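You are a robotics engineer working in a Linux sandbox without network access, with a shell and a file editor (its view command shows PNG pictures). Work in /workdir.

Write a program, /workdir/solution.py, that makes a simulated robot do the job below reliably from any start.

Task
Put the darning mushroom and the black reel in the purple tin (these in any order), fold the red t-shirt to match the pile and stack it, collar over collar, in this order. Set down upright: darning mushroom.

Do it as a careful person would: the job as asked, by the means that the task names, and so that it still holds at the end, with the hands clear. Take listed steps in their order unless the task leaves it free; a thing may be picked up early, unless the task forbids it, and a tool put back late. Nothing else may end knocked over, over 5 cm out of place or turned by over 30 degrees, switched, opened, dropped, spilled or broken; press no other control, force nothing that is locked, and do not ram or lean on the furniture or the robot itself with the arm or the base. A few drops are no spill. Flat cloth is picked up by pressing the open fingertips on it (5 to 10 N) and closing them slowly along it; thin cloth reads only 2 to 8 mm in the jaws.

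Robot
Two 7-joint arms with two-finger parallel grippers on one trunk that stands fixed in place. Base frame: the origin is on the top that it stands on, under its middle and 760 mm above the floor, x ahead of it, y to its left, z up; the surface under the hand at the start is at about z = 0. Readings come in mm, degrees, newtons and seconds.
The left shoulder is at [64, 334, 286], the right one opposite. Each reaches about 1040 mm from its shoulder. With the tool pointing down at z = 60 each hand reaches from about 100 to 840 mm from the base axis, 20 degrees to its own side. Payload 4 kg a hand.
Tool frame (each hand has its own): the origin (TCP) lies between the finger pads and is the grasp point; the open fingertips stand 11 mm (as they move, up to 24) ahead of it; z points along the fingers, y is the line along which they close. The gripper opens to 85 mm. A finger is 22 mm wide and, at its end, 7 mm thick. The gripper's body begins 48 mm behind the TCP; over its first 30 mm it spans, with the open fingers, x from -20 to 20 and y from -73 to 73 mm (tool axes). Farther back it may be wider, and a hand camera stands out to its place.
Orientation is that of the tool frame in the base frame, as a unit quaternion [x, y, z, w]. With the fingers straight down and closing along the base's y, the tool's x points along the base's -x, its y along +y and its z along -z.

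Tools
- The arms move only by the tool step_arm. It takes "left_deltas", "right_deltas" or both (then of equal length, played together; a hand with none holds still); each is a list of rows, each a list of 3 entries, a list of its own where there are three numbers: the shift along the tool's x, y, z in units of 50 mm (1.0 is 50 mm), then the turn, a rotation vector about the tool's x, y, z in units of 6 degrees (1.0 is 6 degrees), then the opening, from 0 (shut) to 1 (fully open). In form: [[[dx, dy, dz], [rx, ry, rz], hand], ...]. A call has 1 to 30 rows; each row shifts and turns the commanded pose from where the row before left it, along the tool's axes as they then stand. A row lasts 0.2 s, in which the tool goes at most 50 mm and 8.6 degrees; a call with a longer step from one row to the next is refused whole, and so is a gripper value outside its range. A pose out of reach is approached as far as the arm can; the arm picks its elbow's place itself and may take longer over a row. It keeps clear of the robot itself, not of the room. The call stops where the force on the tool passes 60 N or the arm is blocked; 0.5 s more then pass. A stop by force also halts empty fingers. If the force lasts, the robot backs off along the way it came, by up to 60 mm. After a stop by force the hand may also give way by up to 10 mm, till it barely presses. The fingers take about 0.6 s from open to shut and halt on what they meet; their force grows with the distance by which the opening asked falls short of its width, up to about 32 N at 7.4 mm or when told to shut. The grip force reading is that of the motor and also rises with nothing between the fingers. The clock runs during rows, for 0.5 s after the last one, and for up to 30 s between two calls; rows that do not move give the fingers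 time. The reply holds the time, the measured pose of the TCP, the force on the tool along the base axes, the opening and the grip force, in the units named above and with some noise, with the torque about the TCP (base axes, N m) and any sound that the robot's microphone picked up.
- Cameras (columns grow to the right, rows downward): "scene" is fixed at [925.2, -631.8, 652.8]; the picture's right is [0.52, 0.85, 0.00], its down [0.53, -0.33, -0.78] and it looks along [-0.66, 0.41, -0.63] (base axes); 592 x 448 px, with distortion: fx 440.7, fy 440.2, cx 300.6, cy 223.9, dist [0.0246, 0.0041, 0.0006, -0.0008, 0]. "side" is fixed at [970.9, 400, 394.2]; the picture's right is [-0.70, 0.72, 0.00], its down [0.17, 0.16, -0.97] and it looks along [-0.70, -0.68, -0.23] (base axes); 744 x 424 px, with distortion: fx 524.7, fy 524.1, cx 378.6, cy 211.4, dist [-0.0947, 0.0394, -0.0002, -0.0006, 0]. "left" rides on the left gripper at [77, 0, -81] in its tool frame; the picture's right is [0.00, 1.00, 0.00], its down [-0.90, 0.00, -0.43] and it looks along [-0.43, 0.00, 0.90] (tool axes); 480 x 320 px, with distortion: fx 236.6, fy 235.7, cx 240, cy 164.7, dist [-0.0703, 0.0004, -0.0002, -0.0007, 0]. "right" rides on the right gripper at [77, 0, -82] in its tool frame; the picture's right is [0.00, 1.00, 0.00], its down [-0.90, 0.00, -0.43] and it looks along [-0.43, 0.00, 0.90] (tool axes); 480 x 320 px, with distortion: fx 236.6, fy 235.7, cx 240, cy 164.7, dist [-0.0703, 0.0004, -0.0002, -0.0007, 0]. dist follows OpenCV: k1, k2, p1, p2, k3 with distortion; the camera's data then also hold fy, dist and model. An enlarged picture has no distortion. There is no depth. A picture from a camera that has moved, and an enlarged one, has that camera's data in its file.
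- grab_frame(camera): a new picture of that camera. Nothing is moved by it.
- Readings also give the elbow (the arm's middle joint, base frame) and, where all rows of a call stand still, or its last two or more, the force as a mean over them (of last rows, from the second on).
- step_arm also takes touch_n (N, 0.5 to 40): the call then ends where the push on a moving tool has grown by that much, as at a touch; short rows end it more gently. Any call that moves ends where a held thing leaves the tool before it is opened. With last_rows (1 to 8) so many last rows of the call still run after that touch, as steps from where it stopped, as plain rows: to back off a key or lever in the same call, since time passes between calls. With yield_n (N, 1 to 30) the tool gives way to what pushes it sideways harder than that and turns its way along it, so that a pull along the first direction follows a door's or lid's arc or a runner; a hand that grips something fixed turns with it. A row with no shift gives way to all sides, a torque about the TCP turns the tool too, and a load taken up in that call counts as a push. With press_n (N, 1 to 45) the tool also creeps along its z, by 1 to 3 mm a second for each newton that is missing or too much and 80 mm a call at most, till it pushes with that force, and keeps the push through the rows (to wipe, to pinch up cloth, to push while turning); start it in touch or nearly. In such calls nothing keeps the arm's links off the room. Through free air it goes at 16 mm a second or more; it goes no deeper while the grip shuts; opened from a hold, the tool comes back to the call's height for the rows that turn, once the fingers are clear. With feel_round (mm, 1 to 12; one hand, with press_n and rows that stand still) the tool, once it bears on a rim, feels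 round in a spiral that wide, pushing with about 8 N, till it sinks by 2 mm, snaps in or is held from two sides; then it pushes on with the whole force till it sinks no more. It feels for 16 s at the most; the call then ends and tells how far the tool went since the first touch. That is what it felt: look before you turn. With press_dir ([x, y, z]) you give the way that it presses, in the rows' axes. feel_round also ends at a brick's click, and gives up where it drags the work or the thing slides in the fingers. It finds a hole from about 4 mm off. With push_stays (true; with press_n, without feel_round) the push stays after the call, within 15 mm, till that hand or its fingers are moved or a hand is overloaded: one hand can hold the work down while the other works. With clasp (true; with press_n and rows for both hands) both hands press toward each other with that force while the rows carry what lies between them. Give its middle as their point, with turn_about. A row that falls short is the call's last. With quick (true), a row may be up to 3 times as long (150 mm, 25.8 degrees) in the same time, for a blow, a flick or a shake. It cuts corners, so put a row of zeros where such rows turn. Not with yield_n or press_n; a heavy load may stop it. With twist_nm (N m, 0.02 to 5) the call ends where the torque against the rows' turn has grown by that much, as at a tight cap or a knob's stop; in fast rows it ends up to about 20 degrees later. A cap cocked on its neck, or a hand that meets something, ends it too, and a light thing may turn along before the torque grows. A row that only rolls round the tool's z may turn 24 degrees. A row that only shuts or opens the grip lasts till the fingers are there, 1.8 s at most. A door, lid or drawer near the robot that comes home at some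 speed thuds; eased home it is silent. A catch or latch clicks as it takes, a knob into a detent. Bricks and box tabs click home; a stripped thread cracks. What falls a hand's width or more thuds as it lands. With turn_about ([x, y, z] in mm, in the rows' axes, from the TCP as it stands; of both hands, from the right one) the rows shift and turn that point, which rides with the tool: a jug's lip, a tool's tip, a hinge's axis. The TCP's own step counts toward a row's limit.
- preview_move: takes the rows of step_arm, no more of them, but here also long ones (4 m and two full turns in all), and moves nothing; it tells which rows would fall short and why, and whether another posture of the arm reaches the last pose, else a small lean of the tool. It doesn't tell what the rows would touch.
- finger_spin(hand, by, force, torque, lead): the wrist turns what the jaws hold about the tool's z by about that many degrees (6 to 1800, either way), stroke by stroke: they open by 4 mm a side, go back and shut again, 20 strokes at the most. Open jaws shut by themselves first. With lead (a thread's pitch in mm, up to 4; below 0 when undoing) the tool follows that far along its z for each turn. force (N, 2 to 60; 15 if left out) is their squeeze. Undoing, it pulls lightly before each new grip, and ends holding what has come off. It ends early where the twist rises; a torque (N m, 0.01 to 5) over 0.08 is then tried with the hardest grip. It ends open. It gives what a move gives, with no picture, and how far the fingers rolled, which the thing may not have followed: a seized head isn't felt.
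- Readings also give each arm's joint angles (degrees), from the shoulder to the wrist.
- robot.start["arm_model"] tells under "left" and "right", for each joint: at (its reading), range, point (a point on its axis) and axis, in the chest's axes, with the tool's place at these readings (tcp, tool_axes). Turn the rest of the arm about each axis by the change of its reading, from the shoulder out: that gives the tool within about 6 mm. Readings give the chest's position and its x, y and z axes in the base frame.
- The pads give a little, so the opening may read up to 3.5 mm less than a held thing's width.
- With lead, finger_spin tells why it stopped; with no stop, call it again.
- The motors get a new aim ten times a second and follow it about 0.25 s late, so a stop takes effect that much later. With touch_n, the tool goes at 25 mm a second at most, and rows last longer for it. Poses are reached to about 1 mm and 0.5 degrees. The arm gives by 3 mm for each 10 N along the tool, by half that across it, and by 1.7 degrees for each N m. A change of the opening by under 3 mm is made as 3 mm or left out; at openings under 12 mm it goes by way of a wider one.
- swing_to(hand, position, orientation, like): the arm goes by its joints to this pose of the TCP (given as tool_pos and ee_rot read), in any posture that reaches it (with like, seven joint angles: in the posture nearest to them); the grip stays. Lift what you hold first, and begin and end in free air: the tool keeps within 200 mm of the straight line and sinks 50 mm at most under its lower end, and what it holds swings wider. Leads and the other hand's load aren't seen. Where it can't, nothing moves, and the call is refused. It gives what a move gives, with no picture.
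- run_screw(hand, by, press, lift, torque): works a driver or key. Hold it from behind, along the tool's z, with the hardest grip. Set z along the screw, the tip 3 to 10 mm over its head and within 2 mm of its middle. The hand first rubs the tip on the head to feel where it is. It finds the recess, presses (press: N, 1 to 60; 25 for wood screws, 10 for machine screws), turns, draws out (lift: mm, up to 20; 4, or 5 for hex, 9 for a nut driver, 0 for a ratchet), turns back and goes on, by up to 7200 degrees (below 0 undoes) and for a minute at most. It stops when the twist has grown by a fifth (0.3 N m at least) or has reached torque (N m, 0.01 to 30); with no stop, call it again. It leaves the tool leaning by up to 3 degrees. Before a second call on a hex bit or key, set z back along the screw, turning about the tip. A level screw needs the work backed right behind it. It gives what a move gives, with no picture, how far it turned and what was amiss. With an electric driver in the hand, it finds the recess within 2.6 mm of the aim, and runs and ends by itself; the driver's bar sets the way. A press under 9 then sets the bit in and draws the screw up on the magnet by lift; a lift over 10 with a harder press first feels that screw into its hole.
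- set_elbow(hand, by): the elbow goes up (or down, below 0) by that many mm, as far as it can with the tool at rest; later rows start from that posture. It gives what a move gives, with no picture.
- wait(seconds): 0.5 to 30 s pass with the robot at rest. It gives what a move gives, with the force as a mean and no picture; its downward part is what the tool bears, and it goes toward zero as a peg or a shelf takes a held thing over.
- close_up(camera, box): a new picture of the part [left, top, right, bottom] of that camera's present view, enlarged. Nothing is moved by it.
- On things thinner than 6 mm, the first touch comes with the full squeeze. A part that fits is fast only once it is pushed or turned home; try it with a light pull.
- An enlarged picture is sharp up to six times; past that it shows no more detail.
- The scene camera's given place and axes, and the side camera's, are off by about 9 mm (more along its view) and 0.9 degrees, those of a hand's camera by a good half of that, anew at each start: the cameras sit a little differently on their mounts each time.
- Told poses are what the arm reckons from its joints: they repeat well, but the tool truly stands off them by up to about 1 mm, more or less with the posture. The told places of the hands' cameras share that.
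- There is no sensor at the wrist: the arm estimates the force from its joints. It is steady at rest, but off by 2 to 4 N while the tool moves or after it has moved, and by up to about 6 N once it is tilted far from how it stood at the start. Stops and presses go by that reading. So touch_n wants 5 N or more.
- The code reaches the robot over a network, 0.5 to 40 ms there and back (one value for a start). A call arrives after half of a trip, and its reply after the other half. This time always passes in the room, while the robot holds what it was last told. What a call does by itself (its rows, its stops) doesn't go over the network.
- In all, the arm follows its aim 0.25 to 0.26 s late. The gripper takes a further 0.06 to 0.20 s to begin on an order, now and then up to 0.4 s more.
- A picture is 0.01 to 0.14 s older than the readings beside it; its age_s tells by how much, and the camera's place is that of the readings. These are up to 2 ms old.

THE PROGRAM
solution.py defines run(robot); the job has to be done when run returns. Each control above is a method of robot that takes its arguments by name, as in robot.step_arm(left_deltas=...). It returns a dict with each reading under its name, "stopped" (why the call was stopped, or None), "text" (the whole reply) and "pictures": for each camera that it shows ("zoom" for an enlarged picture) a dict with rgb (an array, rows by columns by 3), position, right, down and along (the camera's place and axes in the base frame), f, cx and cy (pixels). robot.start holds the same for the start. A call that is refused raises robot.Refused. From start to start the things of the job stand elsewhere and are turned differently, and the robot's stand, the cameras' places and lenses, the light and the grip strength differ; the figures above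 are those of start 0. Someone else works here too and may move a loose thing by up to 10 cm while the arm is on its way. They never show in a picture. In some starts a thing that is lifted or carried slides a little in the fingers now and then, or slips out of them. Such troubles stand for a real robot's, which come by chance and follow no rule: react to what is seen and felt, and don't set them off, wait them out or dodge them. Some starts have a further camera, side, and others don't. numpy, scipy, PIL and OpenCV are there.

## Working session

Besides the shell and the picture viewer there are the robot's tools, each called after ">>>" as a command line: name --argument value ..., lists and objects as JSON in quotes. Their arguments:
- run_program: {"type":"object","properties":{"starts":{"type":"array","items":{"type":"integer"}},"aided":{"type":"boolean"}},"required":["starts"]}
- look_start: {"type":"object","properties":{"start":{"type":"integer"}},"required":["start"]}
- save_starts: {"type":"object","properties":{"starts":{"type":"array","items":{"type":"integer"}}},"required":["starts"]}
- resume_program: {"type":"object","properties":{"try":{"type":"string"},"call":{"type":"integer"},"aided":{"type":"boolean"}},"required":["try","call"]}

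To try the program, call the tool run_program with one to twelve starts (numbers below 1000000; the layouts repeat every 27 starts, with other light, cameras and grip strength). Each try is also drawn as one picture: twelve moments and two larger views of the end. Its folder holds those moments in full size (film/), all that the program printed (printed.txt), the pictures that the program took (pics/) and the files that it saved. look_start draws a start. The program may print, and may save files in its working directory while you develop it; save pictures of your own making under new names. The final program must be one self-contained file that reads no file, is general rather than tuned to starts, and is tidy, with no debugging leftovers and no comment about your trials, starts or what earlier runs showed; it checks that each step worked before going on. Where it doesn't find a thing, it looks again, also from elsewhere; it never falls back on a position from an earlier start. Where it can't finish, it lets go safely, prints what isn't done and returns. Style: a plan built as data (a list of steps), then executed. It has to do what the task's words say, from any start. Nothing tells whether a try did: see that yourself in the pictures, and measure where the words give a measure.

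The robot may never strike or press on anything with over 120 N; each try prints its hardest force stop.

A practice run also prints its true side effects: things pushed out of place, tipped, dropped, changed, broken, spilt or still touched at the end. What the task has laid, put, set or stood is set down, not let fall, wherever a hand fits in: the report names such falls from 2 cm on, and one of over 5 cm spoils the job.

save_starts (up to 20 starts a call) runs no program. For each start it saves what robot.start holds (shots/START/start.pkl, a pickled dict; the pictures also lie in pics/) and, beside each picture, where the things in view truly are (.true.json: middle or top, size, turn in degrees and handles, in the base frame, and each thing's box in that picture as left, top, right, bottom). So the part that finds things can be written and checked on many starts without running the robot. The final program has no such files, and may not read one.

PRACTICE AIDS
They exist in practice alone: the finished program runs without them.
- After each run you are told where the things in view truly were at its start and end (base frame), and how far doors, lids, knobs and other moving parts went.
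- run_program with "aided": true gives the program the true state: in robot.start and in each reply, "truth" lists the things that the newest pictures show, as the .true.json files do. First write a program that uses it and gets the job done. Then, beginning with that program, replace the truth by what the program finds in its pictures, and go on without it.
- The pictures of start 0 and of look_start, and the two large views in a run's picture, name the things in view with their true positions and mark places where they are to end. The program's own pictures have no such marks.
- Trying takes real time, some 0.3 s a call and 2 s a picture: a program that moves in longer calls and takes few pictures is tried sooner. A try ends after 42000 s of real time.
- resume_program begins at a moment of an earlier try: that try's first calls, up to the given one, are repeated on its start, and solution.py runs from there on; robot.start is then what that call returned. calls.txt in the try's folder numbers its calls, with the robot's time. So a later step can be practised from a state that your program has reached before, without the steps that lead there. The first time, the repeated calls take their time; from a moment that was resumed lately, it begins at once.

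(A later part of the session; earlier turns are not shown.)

```bash
cd /workdir; cat src/i_fold.py; cat dev/hooks.py; cat dev/limit.py; cat /tmp/l1.py
```

```text
# ---------------------------------------------------------------- folding and stacking

SHOULDER_HOLD, SHOULDER_INSET, STACK_INSET, PAST_HEM, HALF_CREASE = 66.0, 52.0, 58.0, 8.0, 201.0
LAY_LEAD, FRONT_SEAM, SLEEVE_ROOT, ONE_HAND_SLACK = 11.0, 0.06, 240.0, 9.0

# Where along the shirt a side crease is gauged, and how much cloth a fold needs to spare there.
CREASE_GAUGES, FOLD_SLACKS = (70.0, 320.0), (1.0, 13.0)

# How far the shirt may be pulled along before it is halved, lest it end too near the robot, and at what price.
PULLS = ((120.0, 5.0), (0.0, 0.0), (60.0, 3.0), (180.0, 7.0))


def halving_move(frame, edges, hem, pull, drift=0.0):
    """Pulls the shirt along by its shoulders, met at these places of the frame, and turns them over past the hem."""
    holds = {hand: Hold(frame.at(along - SHOULDER_INSET, across), -frame.axis, 0, 4, 12, SHOULDER_INSET, 3.0)
             for hand, (along, across) in zip(HANDS, edges)}
    spots = [{hand: hold.spot + share * pull * frame.axis for hand, hold in holds.items()} for share in (0.1, 1)]
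    pulling = [({hand: np.r_[spot, 22] for hand, spot in stage.items()}, 0.0) for stage in spots if pull]
    top, foot = frame.at(np.mean(edges, 0)[0] - SHOULDER_INSET + pull), frame.at(hem + pull) + drift
    axis = unit(top - foot)
    upper, lower = Frame(top, axis), Frame(foot + (SHOULDER_INSET - PAST_HEM) * axis, axis)
    landings = {hand: np.r_[lower.at(*upper.local(spot) * [-1, 1]), 24] for hand, spot in spots[1].items()}
    return Move(holds, pulling + folding_course(spots[1], landings), -(SHOULDER_INSET + 6) * axis, steadiness=0.008)


def stack_move(frame, edges, collar, crease, desk):
    """Lifts the folded shirt by its shoulders and its hem and lays it on the pile, the crease first."""
    holds, pile, middle = {}, desk.pile, (collar + crease) / 2
    for hand, (along, across) in zip(HANDS, edges):
        holds[hand] = Hold(frame.at(along + STACK_INSET, across), frame.axis, desk.level(frame.at(middle)),
                           7, 12, STACK_INSET, 6.2)
    along, across = np.mean(edges, 0) + [STACK_INSET, 0]
    line = Frame(pile.at(along - middle - LAY_LEAD, across), pile.axis)
    course = laying_course(holds, edges[0][1] - edges[1][1] + 8, line, 1, crease - along, 30, PILE_TOP + 10)
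    for (points, _), hanging in zip(course, (1, 1, 1, 1, 0.5, 0)):
        for hand, edge in zip(HANDS, edges):
            points[hand] += (edge[0] + STACK_INSET - along) * np.r_[(1 - hanging) * pile.axis, -hanging]
    return Move(holds, course, -(STACK_INSET + 6) * pile.axis, corners_of(pile, *desk.pile_size), steadiness=0.008)


class Shirt:
    """Spreads, folds and stacks the red t-shirt; its frame runs from the middle of the hem to the collar."""

    def __init__(self, eyes, desk):
        self.eyes, self.desk, self.hands = eyes, desk, ClothHands(eyes)
        self.spreader = Spreader(self)
        self.expected = ring(desk.shirt_place, 140)
        self.frame = self.hand = self.view = None

    def look(self, z=5.0):
        z += self.desk.level(self.expected.mean(0))
        self.hand, self.view, sheet, mask = self.eyes.inspect(is_red, z, 0.2 * SHIRT_AREA, self.expected)
        cloth = Cloth(sheet, mask, self.view.from_above(sheet, z)[0])
        self.expected = cloth.outline[::len(cloth.outline) // 14]
        return cloth

    def shows_front(self, frame, z=5.0):
        collar = corners_of(Frame(frame.at(NAPE[0] - 45), frame.axis), 170, 200)
        close = self.eyes.close_up(self.hand, self.view, at_level(collar, z))
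        return neckline(close, Frame(frame.at(NAPE[0]), frame.axis), z, is_red) > FRONT_SEAM

    def handle(self, moves, cloth, limit):
        move = self.hands.make(moves, cloth, limit)
        if move and move.outcome is not None:
            self.expected = move.outcome
        return move

    def spread(self):
        self.frame = self.spreader.spread()

    def creases(self, cloth, side):
        """How far from the middle this side is to be creased, given how wide the other side has come out."""
        half = self.desk.pile_size[1] / 2 - 5
        along, across = (self.frame.local(cloth.outline) * [1, -side]).T
        others = np.array([np.median(across[(np.abs(along - u) < 50) & (across > 0)]) for u in CREASE_GAUGES])
        return half + np.where(others < half + 35, (half - others).clip(-7, 10), 0)

    def flap_holds(self, cloth, side, creases, allowance):
        """Holds on what lies beyond the side crease: the sleeve and the hem's corner, or else the farthest bulge."""
        along, across = (self.frame.local(cloth.outline) * [1, side]).T
        beyond = across - np.interp(along, CREASE_GAUGES, creases)

        def hold(u):
            edge = across[np.abs(along - u) < 7].max()
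            return Hold(self.frame.at(u, side * (edge - INSET + 2)), -side * left_of(self.frame.axis))

        bulges = beyond - 12 * (along > SLEEVE_ROOT)
        if bulges.max() < allowance:
            return []
        corner = (across - along).argmax()
        sleeve = np.where(along > SLEEVE_ROOT, across - 0.2 * np.abs(along - 325), 0).argmax()
        if beyond[corner] > 25 and beyond[sleeve] > 25:
            return [hold(along[sleeve]), hold(along[corner] + 15)]
        farthest = along[bulges > bulges.max() - 4]
        return [hold(max(np.median(farthest), along[corner] + 15))]

    def flap_move(self, holds, creases):
        """Turns the holds over the crease; a sleeve lands higher, as it comes to lie on more cloth."""
        landings = {}
        for hand, hold in holds.items():
            along, across = self.frame.local(hold.spot)
            crease = np.interp(along, CREASE_GAUGES, creases + FOLD_SLACKS) - ONE_HAND_SLACK * (len(holds) == 1)
            place = self.frame.at(along, np.sign(across) * (crease - max(abs(across) - crease, 16)))
            landings[hand] = np.r_[place, 23 if along > SLEEVE_ROOT else 15]
        stroke = STROKE * next(iter(holds.values())).inward
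        spots = {hand: hold.spot for hand, hold in holds.items()}
        return Move(holds, folding_course(spots, landings), stroke, steadiness=0.002)

    def check_length(self, cloth):
        (hem, _), (top, _) = cloth.extent(self.frame)
        if abs(hem - 10) > 40 or abs(top - NECK[0] + 5) > 35:
            raise Untidy("the shirt has shifted")

    def fold_side(self, side):
        for allowance in (22, 22, 24, 30, 36):
            cloth = self.look()
            self.check_length(cloth)
            creases = self.creases(cloth, side)
            holds = self.flap_holds(cloth, side, creases, allowance)
            if not holds:
                return
            both = [self.flap_move(dict(zip(HANDS, order)), creases) for order in itertools.permutations(holds, 2)]
            single = [self.flap_move({hand: holds[0]}, creases) for hand in HANDS]
            if not (self.handle(both, cloth, 2.5 * FEASIBLE) or self.handle(single, cloth, 6 * FEASIBLE)):
                raise Untidy("a side of the shirt lies out of reach")
        raise Untidy("a side of the shirt does not stay folded in")

    def leeway(self):
        """How far an edge or a size may be off; more is put up with once it is too late to start anew."""
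        return 24.0 if self.hands.moves_made <= LAST_FRESH_START else 40.0

    def folded(self, cloth, length):
        """Sets the frame on the folded shirt's middle line; gives its lower and upper end, if it is square."""
        inner = cloth.sheet.distance(opened(cloth.mask, 10)) < 1
        box = rectangle(cloth.sheet, inner)[0]
        axis = toward(heading(self.frame.axis) + wrap(heading(box.axis) - heading(self.frame.axis), 90))
        self.frame = Frame(box.origin - axis * self.frame.local(box.origin)[0], axis)
        least, most = cloth.extent(self.frame)
        size = most - least
        if (np.abs(size - [length, self.desk.pile_size[1]]) > self.leeway() * np.array([length / 229, 1])).any():
            raise Untidy("the folded shirt is not of the pile's size")
        if cloth.sheet.area(cloth.mask) < 0.84 * size.prod():
            raise Untidy("the folded shirt is not square")
        return least[0], most[0]

    def shoulder_edges(self, cloth, end):
        """Where the left and the right pinch meet the shoulders, at the frame's upper (1) or lower (-1) end."""
        along, across = (self.frame.local(cloth.points) * [end, 1]).T
        neck = np.percentile(across[along > along.max() - 16], [2, 98]).mean().clip(-9, 9)
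        places = neck + SHOULDER_HOLD, neck - SHOULDER_HOLD
        return np.array([(end * along[np.abs(across - place) < 6].max(), place) for place in places])

    def as_held(self, edges, offsets):
        """The edges made as uneven as the two pinches came out, so that the hands carry the shirt without skew."""
        return edges + np.outer((offsets - offsets.mean(0)) @ self.frame.axis, [1, 0])

    def turn_down(self, cloth):
        """Turns the shoulders down onto the hem, which is looked for again on the way since a pull makes it drift."""
        hem, pull = self.folded(cloth, NECK[0] - 10)[0], self.spreader.placer.ending(self.frame)[1]
        edges, plan = self.shoulder_edges(cloth, 1), partial(halving_move, self.frame, hem=hem, pull=pull)
        end = cloth.outline[self.frame.local(cloth.outline)[:, 0] < hem + 70] + pull * self.frame.axis

        def steer(offsets):
            held = self.as_held(edges, offsets)
            yield plan(held).course, slice(-2)
            drift = self.hands.find_edge(HANDS, end, 8, 10 + pull / 3)
            yield plan(held, drift=0.0 if drift is None else drift).course, slice(-2, None)

        if not self.handle([replace(plan(edges), steer=steer)], cloth, 6 * FEASIBLE):
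            raise Untidy("the shoulders lie out of reach")
        self.expected = corners_of(Frame(self.frame.at(hem + pull + 95), self.frame.axis), *self.desk.pile_size)

    def halve(self):
        cloth = self.look(8)
        if np.ptp(cloth.extent(self.frame)[:, 0]) > 0.75 * NECK[0]:
            self.turn_down(cloth)
            cloth = self.look(12)
        self.folded(cloth, self.desk.pile_size[0])

    def stack(self):
        if not self.desk.level(self.expected.mean(0)):
            self.desk.find_pile(corners_of(self.desk.pile, *self.desk.pile_size))
            self.put_on_pile(self.look(12))
        self.frame, half = self.desk.pile, self.desk.pile_size / 2
        for attempt in range(3):
            cloth = self.look(10)
            if np.abs(cloth.extent(self.desk.pile) - [-half, half]).max() < (self.leeway() if attempt else 21):
                self.folded(cloth, self.desk.pile_size[0])
                return
            if attempt < 2:
                self.put_on_pile(cloth)
        raise Untidy("the shirt does not lie square on the pile")

    def put_on_pile(self, cloth):
        collar, crease = self.folded(cloth, self.desk.pile_size[0])
        edges = self.shoulder_edges(cloth, -1)
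        plan = partial(stack_move, self.frame, collar=collar, crease=crease, desk=self.desk)

        def steer(offsets):
            yield plan(self.as_held(edges, offsets)).course, slice(None)

        if not self.handle([replace(plan(edges), steer=steer)], cloth, 6 * FEASIBLE):
            raise Untidy("the folded shirt cannot be carried to the pile")




# ================================================================ development hooks
import builtins, pickle, time, traceback
MOCK = globals().get("MOCK", False)
DEV = dict(n=0, tag="start", job=None, truth=None, t0=time.time(), time=0)
np.set_printoptions(precision=0, suppress=True, linewidth=250)
def log(*a):
    with open("log.txt", "a") as f: builtins.print(*a, file=f)
def ints(v): return np.rint(np.asarray(v, float)).astype(int).tolist()
def print(*a): log("##", *a); builtins.print(*a)
class Spy:
    def __init__(s, robot): s.r = robot; s.start = robot.start; s.Refused = robot.Refused
    def report(s, r, hands, what, t, goals):
        DEV["time"] = r["time"]; parts = []
        for h in hands:
            parts.append(f"{h[0]} {ints(DEV['job'].arms.measured(h, 0)[:6])} F{ints(r[h + '_ft_force'])} g{r[h + '_finger_gap']} j{ints(r[h + '_joint angles'])}".replace(", ", " "))
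        log(f"  . {DEV['tag']} t={r['time']} {what} [{time.time() - t:.0f}s]", " | ".join(parts), goals)
        for l in r["text"].split("\n"):
            if l and not l.startswith(("left_", "right_", "time", "chest")) and "joints allow" not in l: log("  !", l[:260])
    def step_arm(s, **kw):
        if time.time() - DEV["t0"] > DEV.get("limit", 14000): raise RuntimeError("dev time limit")
        t = time.time(); r = s.r.step_arm(**kw); DEV["job"].arms.reply = r
        s.report(r, [h for h in HANDS if h + "_deltas" in kw], f"n{len(kw.get('left_deltas') or kw.get('right_deltas'))}", t, "")
        return r
    def swing_to(s, **kw):
        t = time.time()
        try: r = s.r.swing_to(**kw)
        except s.Refused as e: log("  ! swing refused", kw["hand"], ints(kw["position"]), ints(kw["like"]), str(e)[:200]); raise
        DEV["job"].arms.reply = r; s.report(r, [kw["hand"]], "swing", t, "like" + str(ints(kw["like"])).replace(", ", " "))
        return r
    def preview_move(s, **kw):
        try: r = s.r.preview_move(**kw)
        except s.Refused as e: log("  ! preview refused", str(e)[:200]); raise
        log("  PREVIEW", len(kw.get('left_deltas') or kw.get('right_deltas')), r["text"][:420].replace("\n", " / ")); return r
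    def keep(s, r, key, name):
        p = dict(r["pictures"][key]); p["truth"] = r.get("truth"); p["time"] = DEV["time"]
        cam = name.lstrip("z"); p["gains"] = DEV["job"].eyes.gains[cam]; p["offset"] = np.array(DEV["job"].eyes.offsets.get(cam, np.zeros(3)))
        if DEV["job"]: p["pose"] = {h: moved(DEV["job"].arms.now(h), gap=DEV["job"].arms.gap(h)) for h in HANDS}
        DEV["file"] = f"p{DEV['n']:03d}_{DEV['tag']}_{name}.pkl"
        pickle.dump(p, open(DEV["file"], "wb")); DEV["n"] += 1
        for t in r.get("truth") or []:
            if "centre" in t or "own_corners" in t: DEV.setdefault("things", {})[t["name"]] = t
        return r
    def grab_frame(s, camera): return s.keep(s.r.grab_frame(camera=camera), camera, camera)
    def close_up(s, camera, box): return s.keep(s.r.close_up(camera=camera, box=box), "zoom", "z" + camera)
def snap(*cams):
    for c in cams:
        if c in DEV["spy"].start["pictures"] and not MOCK: DEV["spy"].grab_frame(c)
def hook(cls, name, tag=None, before=None, after=None):
    f = getattr(cls, name)
    def g(*a, **k):
        old = DEV["tag"]; DEV["tag"] = tag or old; t = time.process_time()
        try:
            if before: before(*a, **k)
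            r = f(*a, **k); DEV["cpu"] = time.process_time() - t
            if after: after(r, *a, **k)
            return r
        except Trouble as e:
            if tag: log("  trouble in", name, e)
            raise
        finally: DEV["tag"] = old
    setattr(cls, name, g)
def true(name): return DEV.get("things", {}).get(name, {})
def shirt_truth():
    t = true("red t-shirt")
    return np.array(t["own_corners"] + [t["neck"]], float) if t else None
def true_face():
    C = shirt_truth()
    if C is None: return 0
    cross = lambda a, b, c: (b[0] - a[0]) * (c[1] - a[1]) - (b[1] - a[1]) * (c[0] - a[0])
    return int(np.sign(sum(cross(C[0], C[i], C[i + 1]) for i in (1, 2)) + cross(C[2], C[4], C[3]))) * (1 if MOCK else FACE_SIGN)
FACE_SIGN = -1
def note(**kw): pickle.dump(kw, open(DEV["file"][:-4] + ".note", "wb"))
def after_look(c, shirt, *a):
    C = shirt_truth(); note(outline=c.outline)
    log(f"LOOK {DEV['file']} t={DEV['time']} wall={time.time() - DEV['t0']:.0f} spread {c.spread:.2f} truth", None if C is None else ints(C), true("red t-shirt").get("lies_open"), true("red t-shirt").get("top_z"))
hook(Job, "__init__", after=lambda r, job, robot: DEV.update(job=job))
def after_desk(r, d, eyes, tin):
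    log("DESK", ints(d.pile.origin), ints(heading(d.pile.axis)), ints(d.pile_size), "true", true("folded yellow t-shirt").get("centre"), true("folded yellow t-shirt").get("yaw"), "places", len(d.places))
    pickle.dump(dict(corner=d.sheet.corner, clear=d.clearances.astype("f2"), pile=(d.pile.origin, d.pile.axis), size=d.pile_size, places=d.places), open("desk.note", "wb"))
hook(Desk, "__init__", "desk", after=after_desk)
hook(Desk, "find_pile", "pile")
hook(Tin, "look_for", "things")
hook(Tin, "approach", "approach")
hook(Tin, "stow", "stow")
hook(Tin, "track", after=lambda r, tin, v: log("TIN", DEV["file"], ints(tin.frame.origin), ints(heading(tin.frame.axis)), "true", true("purple tin").get("centre"), true("purple tin").get("yaw")))
hook(Tin, "locate", after=lambda r, tin, t, v, near, radius: log("FIND", DEV["file"], t.name, r, ints(tin.places.get(t, [0, 0])), round(float(t.find(v, tin.places[t], 15, tin.level(tin.places[t]))[1]), 2) if r else "", "true", true(t.name).get("centre"), true(t.name).get("tilt")))
hook(Shirt, "look", "look", after=after_look)
hook(Eyes, "calibrate", "cal", after=lambda r, e: log("CAL", {h: ints(o) for h, o in e.offsets.items()}))
hook(Cloth, "recognise", after=lambda r, c: log("LIE", r[0] and (LIES.index(r[0]), ints(r[1].origin), ints(heading(r[1].axis)), round(float(c.fit(r[0])[0]), 1), list(c.corners(*r)))))
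def after_verdict(r, s, c, f):
    e = PATTERN_SHEET.read(LIES[0].errors, f.local(c.outline))
    log("VERDICT", r, f"doubts {s.doubts} rough {c.roughness(f):.2f} (mean {e.mean():.1f} p96 {np.percentile(e, 96):.0f} ridges {c.ridges():.2f}) side {s.placer.side_cost(f):.1f} end {s.placer.ending(f)[0]:.1f} least {s.placer.least_cost:.1f}")
hook(Spreader, "can_be_folded", after=after_verdict)
_neckline = neckline
def neckline(view, nape, z, colour):
    r = _neckline(view, nape, z, colour); log("NECK", DEV["file"], round(float(r), 3), "true face", true_face() if colour is is_red else "")
    if colour is is_red: note(nape=(nape.origin, nape.axis), z=z, face=true_face())
    if MOCK: return float(true_face() == -1) if colour is is_red else float(nape.axis @ MOCK_COLLAR > 0)
    return r
hook(Shirt, "shows_front", "face")
def before_folded(s, c, length): log("FOLDED", ints(length), ints(c.extent(s.frame)), "pile", ints(c.extent(s.desk.pile)), "area", ints(c.sheet.area(c.mask) / 100), "ridges", round(float(c.ridges()), 2))
hook(Shirt, "folded", before=before_folded, after=lambda r, s, c, length: log("   ->", ints(s.frame.origin), ints(heading(s.frame.axis)), ints(c.extent(s.frame)), "fill", round(float(c.sheet.area(c.mask) / np.ptp(c.extent(s.frame), axis=0).prod()), 2)))
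hook(Shirt, "stack", after=lambda r, s: MOCK or s.eyes.close_up(s.hand, s.view, at_level(corners_of(s.desk.pile, 290, 260), PILE_TOP)))
hook(Placer, "__init__", after=lambda r, p, *a: log("PLACER cpu", round(DEV["cpu"], 1), "least", round(float(p.least_cost), 1)))
hook(Placer, "ending", "rate")
hook(ClothHands, "choose", after=lambda m, *a: DEV["tag"] != "rate" and log("CHOSE", m and f"cost {m.cost:.1f} span {m.span:.0f} " + " ".join(f"{h} {ints(o.spot)} in {ints(heading(o.inward))} -> {ints(m.path[-1][h][:3])}" for h, o in m.holds.items()) + f" stroke {ints(heading(m.stroke))}", f"cpu {DEV['cpu']:.1f}"))
hook(ClothHands, "correction", after=lambda r, s, hand, hold, cloth: (note(spot=hold.spot + r, inward=hold.inward, outline=cloth.outline + r), log("CORR", DEV["file"], ints(r))))
hook(ClothHands, "find_edge", after=lambda r, s, hands, edge, z, reach: len(hands) > 1 and (note(outline=edge + (0 if r is None else r), edge=edge), log("DRIFT", DEV["file"], None if r is None else ints(r))))
hook(ClothHands, "pinch", "pinch", before=lambda s, holds, poses, c: log("PINCH", {h: (o.thickness, o.least_gap) for h, o in holds.items()}), after=lambda r, s, holds, poses, c: snap(*holds))
hook(ClothHands, "stretch", "stretch", after=lambda r, s, span: log("STRETCH", ints(span), "->", ints(r)))
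hook(ClothHands, "perform", "carry")
hook(ClothHands, "get_ready", "ready", after=lambda r, *a: r or log("NOT READY"))
hook(ClothHands, "let_go", "letgo", before=lambda s, hands, stroke: snap("scene", *hands), after=lambda r, s, hands, stroke: snap(*hands))
hook(Job, "let_go", "recover", before=lambda job: snap("scene", "side"))
for _n in ("drags", "relayings"): hook(Spreader, _n, before=lambda *a, _n=_n: log("TRY", _n))
for _n in ("fold_side", "halve", "stack"): hook(Shirt, _n, before=lambda s, *a, _n=_n: log("STEP", _n, *a))
_run = run
def run(robot):
    DEV["spy"] = Spy(robot)
    if "setup" in globals(): setup(robot)
    try: _run(DEV["spy"])
    except Exception: log(traceback.format_exc()); builtins.print(traceback.format_exc()[-600:])
    DEV["tag"] = "end"; snap("scene", "side"); log("END t", DEV["time"], "wall", round(time.time() - DEV["t0"]))

def tips_log(what, holds):
    arms = DEV["job"].arms
    log("TIPS", what, " | ".join(f"{h} z{np.round(o.heights(moved(arms.now(h), gap=arms.gap(h))), 1).tolist()} cmd{np.round(o.heights(arms.pose[h]), 1).tolist()} pitch {arms.now(h)[TILT] @ o.inward:.1f} lean {arms.now(h)[TILT] @ left_of(o.inward):.0f} F{arms.force(h)[2]:.0f} g{arms.gap(h)}" for h, o in holds.items()))
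hook(ClothHands, "press_on", after=lambda r, s, holds, poses, force: log("SEAT", {h: np.round(o.heights(r[h]) + GIVE * force, 1).tolist() for h, o in holds.items()}))
hook(ClothHands, "pinch", after=lambda r, s, holds, poses, c: tips_log("shut", holds))
DEV["limit"] = 15800
import sys; sys.path.insert(0,'/workdir/dev')
from looks import *
import re
L=load('029'); st=[int(s) for s in sys.argv[1].split(',')]; px=int(os.environ.get('PX',200)); C=int(os.environ.get('C',8)); ims=[]
for s in st:
    log=open(f'/workdir/runs/029_start{s}/log.txt').read().split('LOOK p')
    row=[]
    for d in L:
        if d['start']!=s or d['n']<int(os.environ.get('N0',38)) or d['n']>int(os.environ.get('N1',999)): continue
        part=[p for p in log if p.startswith('%03d'%d['n'])][0]; ch=re.findall(r'CHOSE cost.*',part)
        def draw(im,P):
            if ch:
                for h,a,i,b in re.findall(r'(left|right) (\[.*?\]) in (-?\d+) -> (\[.*?\])',ch[-1]):
                    a=np.array(eval(a),float); cv2.line(im,tuple(P(a).tolist()),tuple(P(a-40*S.toward(int(i))).tolist()),(255,255,0) if h=='left' else (255,0,255),1)
        m=re.search(r'LIE \((\d+)',part); v=re.search(r'rough (\S+)',part)
        row.append(tile(d,px,320,draw,(('L'+m[1]) if m else '')+(' r'+v[1] if v else '')))
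    while len(row)%C: row.append(row[0]*0)
    ims+=row
show(ims,C,.8)
```

```bash
cd /workdir; cat dev/looks.py; python3 dev/story.py 029 | fold -w 220 | head -120; PX=240 C=7 python3 /tmp/l1.py 2171,2177
```

```text
# looks.py RUN -> builds dev/looks_RUN.pkl: list of dict(start,file,rgb,mask,truth,centre)
import sys; sys.path.insert(0,'/workdir/dev')
from S import *
def truth(v):
    for t in v.p.get('truth') or []:
        if t['name']=='red t-shirt' and 'own_corners' in t: return np.array(t['own_corners']+[t['neck']],float)
def load(run):
    fn=f'/workdir/dev/looks_{run}.pkl'
    if os.path.exists(fn): return pickle.load(open(fn,'rb'))
    L=[]
    for r in sorted(glob.glob(f'/workdir/runs/{run}_start*'),key=lambda r:int(r.split('start')[1])):
        last=None
        for n in sorted(glob.glob(r+'/p*_look_*.note')):
            o=pickle.load(open(n,'rb'))['outline']; v=view(n[:-5]+'.pkl'); T=truth(v)
            if T is None or (last is not None and np.abs(T-last).max()<6): continue
            last=T; c=(o.min(0)+o.max(0))/2; sh=S.Sheet(c,440,2.); m,_=S.silhouette([v],sh,5,S.is_red)
            L.append(dict(start=int(r.split('start')[1]),n=int(os.path.basename(n)[1:4]),file=n[:-5]+'.pkl',rgb=v.from_above(sh,5)[0].clip(0,255).astype('u1'),mask=m,truth=T,centre=c))
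    pickle.dump(L,open(fn,'wb')); return L
def tile(d,px=150,half=330,draw=None,text=''):
    a=int((440-half)/2); im=d['rgb'][a:-a,a:-a].astype('f4'); im=im*(110/max(np.median(im[d['mask'][a:-a,a:-a]][:,0]),30))
    im=np.ascontiguousarray(cv2.resize(im,(px,px),interpolation=cv2.INTER_AREA).clip(0,255).astype('u1'))
    P=lambda p:np.rint(((np.asarray(p)[...,:2]-d['centre']+half)*px/(2*half))[...,::-1]).astype('i4')
    if draw: draw(im,P)
    for p,col in zip(d['truth'],[(0,255,0),(0,160,0),(0,255,255),(60,120,255),(255,255,255)]): cv2.circle(im,tuple(P(p).tolist()),2,col,-1)
    return label(im,f"{d['start']}/{d['n']} {text}",10)
if __name__=='__main__':
    L=load(sys.argv[1]); print(len(L)); st=[int(s) for s in sys.argv[2].split(',')] if len(sys.argv)>2 else None
    show([tile(d) for d in L if st is None or d['start'] in st],13,.8)
2161: |24 c5s |31 c2 |44 L4 B c15 |58 L1 c23 |71 L3 c29 |84 L0 B no(r1,e30.0) c10 |96 L0 B no(r2,e14.7) c14 |110 L1 c10 |123 L0 B no(r3,e13.6) c11 |137 L0 B no(r4,e13.2) c32 |151 L0 F c12 |165 L2 c5 |178 L4 F c3 |192 L2 
c4s |199 c2 |209 L5 c19
2166: |24 c5s |30 c5 |40 L2 c6 |51 L6 B c5 |62 L1 c3 |72 L0 B OK(r0,e9.0) <side1> |77 c2 |87 <side-1> |89 c3 |99 <halve> |100 c2 |112 <stack> |115 c7 |125 c4 |135 ###_all_steps_are_done
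2169: |24 c5s |32 c10 |43 L1 c22 |56 L0 B no(r1,e5.6) c11 |68 L1 c4 |81 L0 B no(r2,e8.4) c12 |92 L2 c5 |105 L0 B no(r3,e6.8) c8 |116 L1 c4 |129 L0 B no(r4,e6.8) c11 |140 L0 B OK(r4,e6.7) <side1> |145 c10 |155 c0s |164 c0
s |173 <side-1> |177 c0s |183 c0s |189 <halve> |191 c6 |203 <stack> |206 c6 |216 ###_all_steps_are_done
2170: |24 c4s |31 c1 |41 L5 B! c14 |52 L2 c14 |65 L0 B no(r1,e11.8) c18 |79 L0 F c13 |93 L0 B no(r2,e16.6) c11 |105 L1 c3 |118 L0 B no(r3,e9.1) c4 |129 L1 c3 |142 L0 B OK(r3,e9.1) <side1> |147 c2 |157 <side-1> |160 c3 |1
71 <halve> |172 c2 |185 <stack> |188 c10 |198 ###_all_steps_are_done
2171: |24 c5s |30 c3 |40 L4 B c15 x c16 x c16 x c17 x c17 x c2s |47 c2 |57 L4 B c11 |71 L0 F c17 |83 L1 c17 |95 L3 F c9 |109 L8 B c21 |123 L0 B no(r1,e7.6) c26 |137 L0 B no(r2,e8.0) c10 |149 L1 c2 |162 L0 B no(r3,e8.0) c
7 |176 L1 c2 |189 c6 |199 L1 c4s
2173: |24 c6s |30 c6 |41 L1 c26 |54 L0 B no(r1,e6.8) c15 |68 L1 c4 |81 L0 B no(r2,e7.9) c18 |95 L1 c4 |108 L0 B OK(r2,e8.0) <side1> |113 c6 |123 <side-1> |127 c1s |134 <halve> |135 c6 |147 <stack> |150 c9 |160 ###_all_st
eps_are_done
2174: |24 c5s |31 c8 #s_now_the_measured_one #_is_nowhere_to_be_seen #_is_nowhere_to_be_seen #_is_nowhere_to_be_seen #_is_nowhere_to_be_seen #_is_nowhere_to_be_seen #_is_nowhere_to_be_seen #_is_nowhere_to_be_seen #_the_s
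hirt_on_the_pile
2177: |24 c6s |30 c7 |41 L1 c21 |53 L3 B c17 |64 L2 c4 |77 L0 F c22 |89 L0 F c22 |100 L0 F c15 |111 L3 c4 |124 L0 B no(r1,e7.0) c15 |138 L1 c4 |151 L0 B no(r2,e5.7) c8 |162 L9 F c4 |173 L9 F c5s |181 c8 |191 L5 B c15
2178: |24 c4s |31 c5 |43 L4 B c14 |54 L1 c7 |67 L0 B no(r1,e10.3) c14 |79 L1 c5 |92 L8 B c20 |106 L0 B no(r2,e5.8) c21 |120 L1 c7 |133 L0 B no(r3,e10.4) c19 |147 L1 c6 |160 L0 B no(r4,e6.0) c8 |174 L4 c10 |187 c2s |194 c
3 |205 c5 |215 L8 B c15 |229 L0 B OK(r4,e5.7) <side1> |234 c9
2181: |24 c5s |30 c2 |40 L5 F! c1 |54 L2 c4 |67 L0 F c16 |78 L1 c16 |91 L0 F c8 |105 L0 B no(r1,e12.7) c10 |119 L1 c3 |132 L0 B no(r2,e9.0) c4 |146 L1 c3 |159 L0 B no(r3,e9.0) c1 |170 c0 |180 c4s |186 c3 |196 L5 c20 |206
 L7 B c14 |217 L1 c3 |230 L0 B no(r4,e9.1) c3
2182: |24 c5s |31 c7 |41 L4 B c16 |55 L2 c17 |66 L0 F c13 |80 L0 B no(r1,e16.5) c8 |92 L1 c3 |105 L0 B no(r2,e8.7) c7 |119 L1 c3 |132 L0 B OK(r2,e8.5) <side1> |137 c1 |147 <side-1> |150 c3 |160 <halve> |161 c2 |173 <stac
k> |176 c9 |186 ###_all_steps_are_done
2185: |24 c4s |30 c8 |41 L4 B c32 |53 L1 c7 |66 L0 B OK(r0,e7.7) <side1> |71 c13 |81 <side-1> |85 c3s |92 <halve> |93 #ed_shirt_is_not_square |96 c4s |103 c6 |113 L4 F c29 |127 L0 F c18 |141 L1 c23 |154 L0 F c21 |168 L1 
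c24 |181 L0 F c23 |193 L1 c23 |206 L0 F c25 |220 L1 c24 |233 L0 B OK(r0,e7.1) <side1> |238 c12
```

View /workdir/view/a.png

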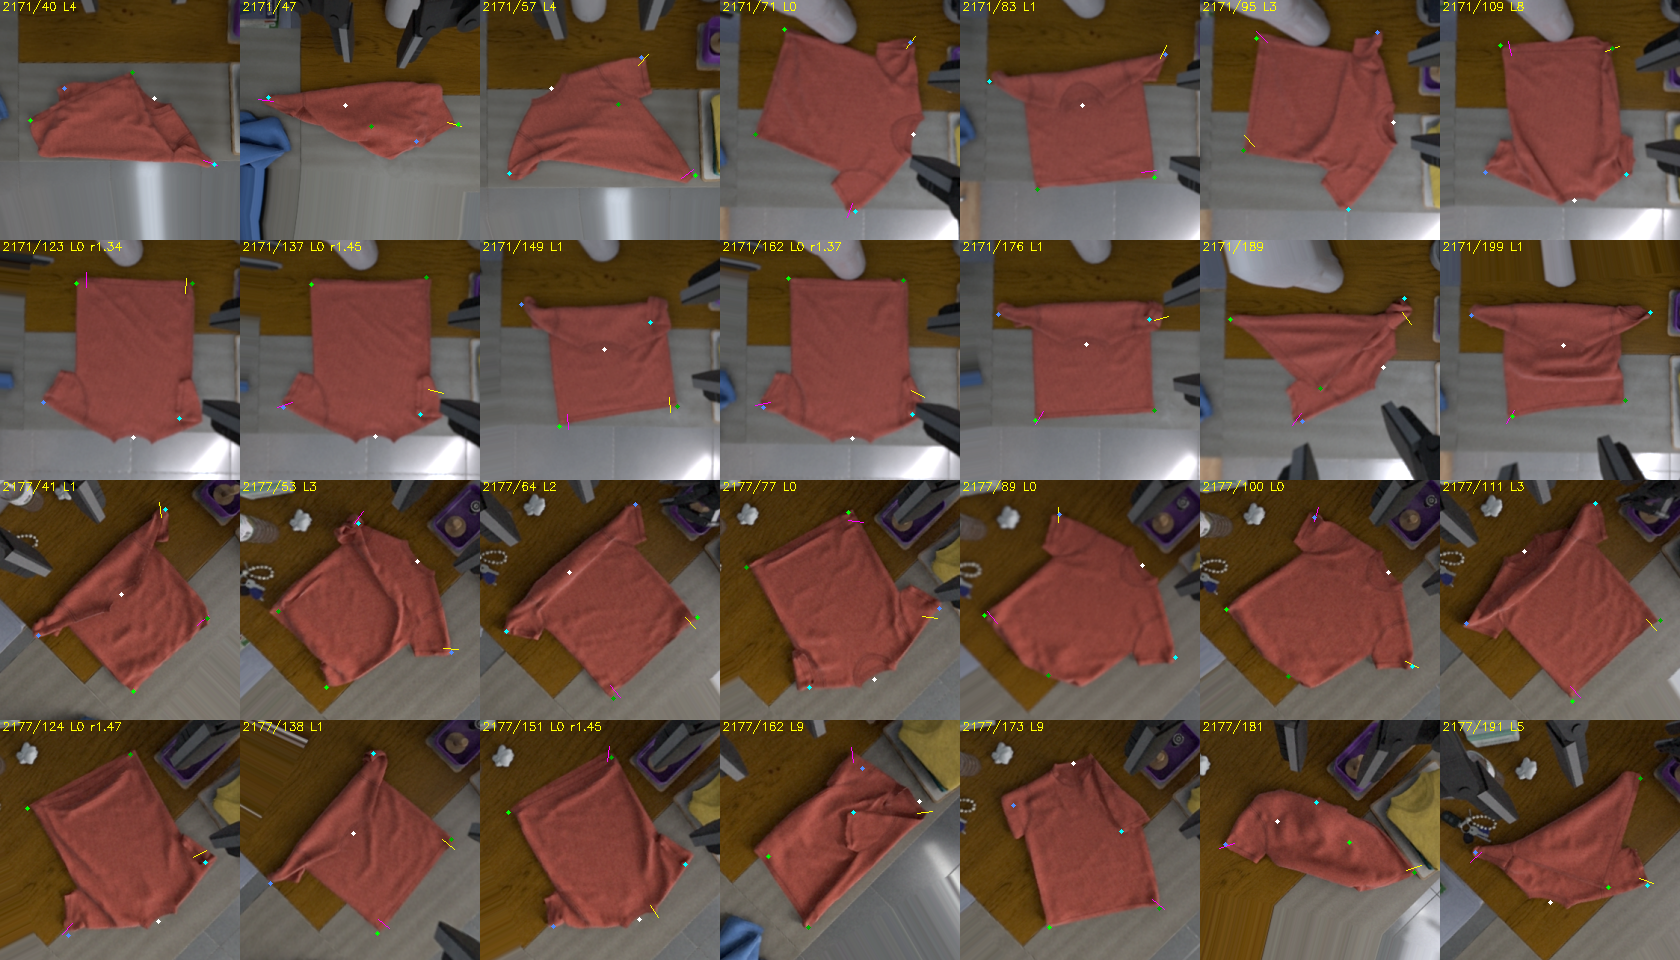

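```bash
cd /workdir; PX=240 C=7 python3 /tmp/l1.py 2178,2181
```

```text
(no output)
```

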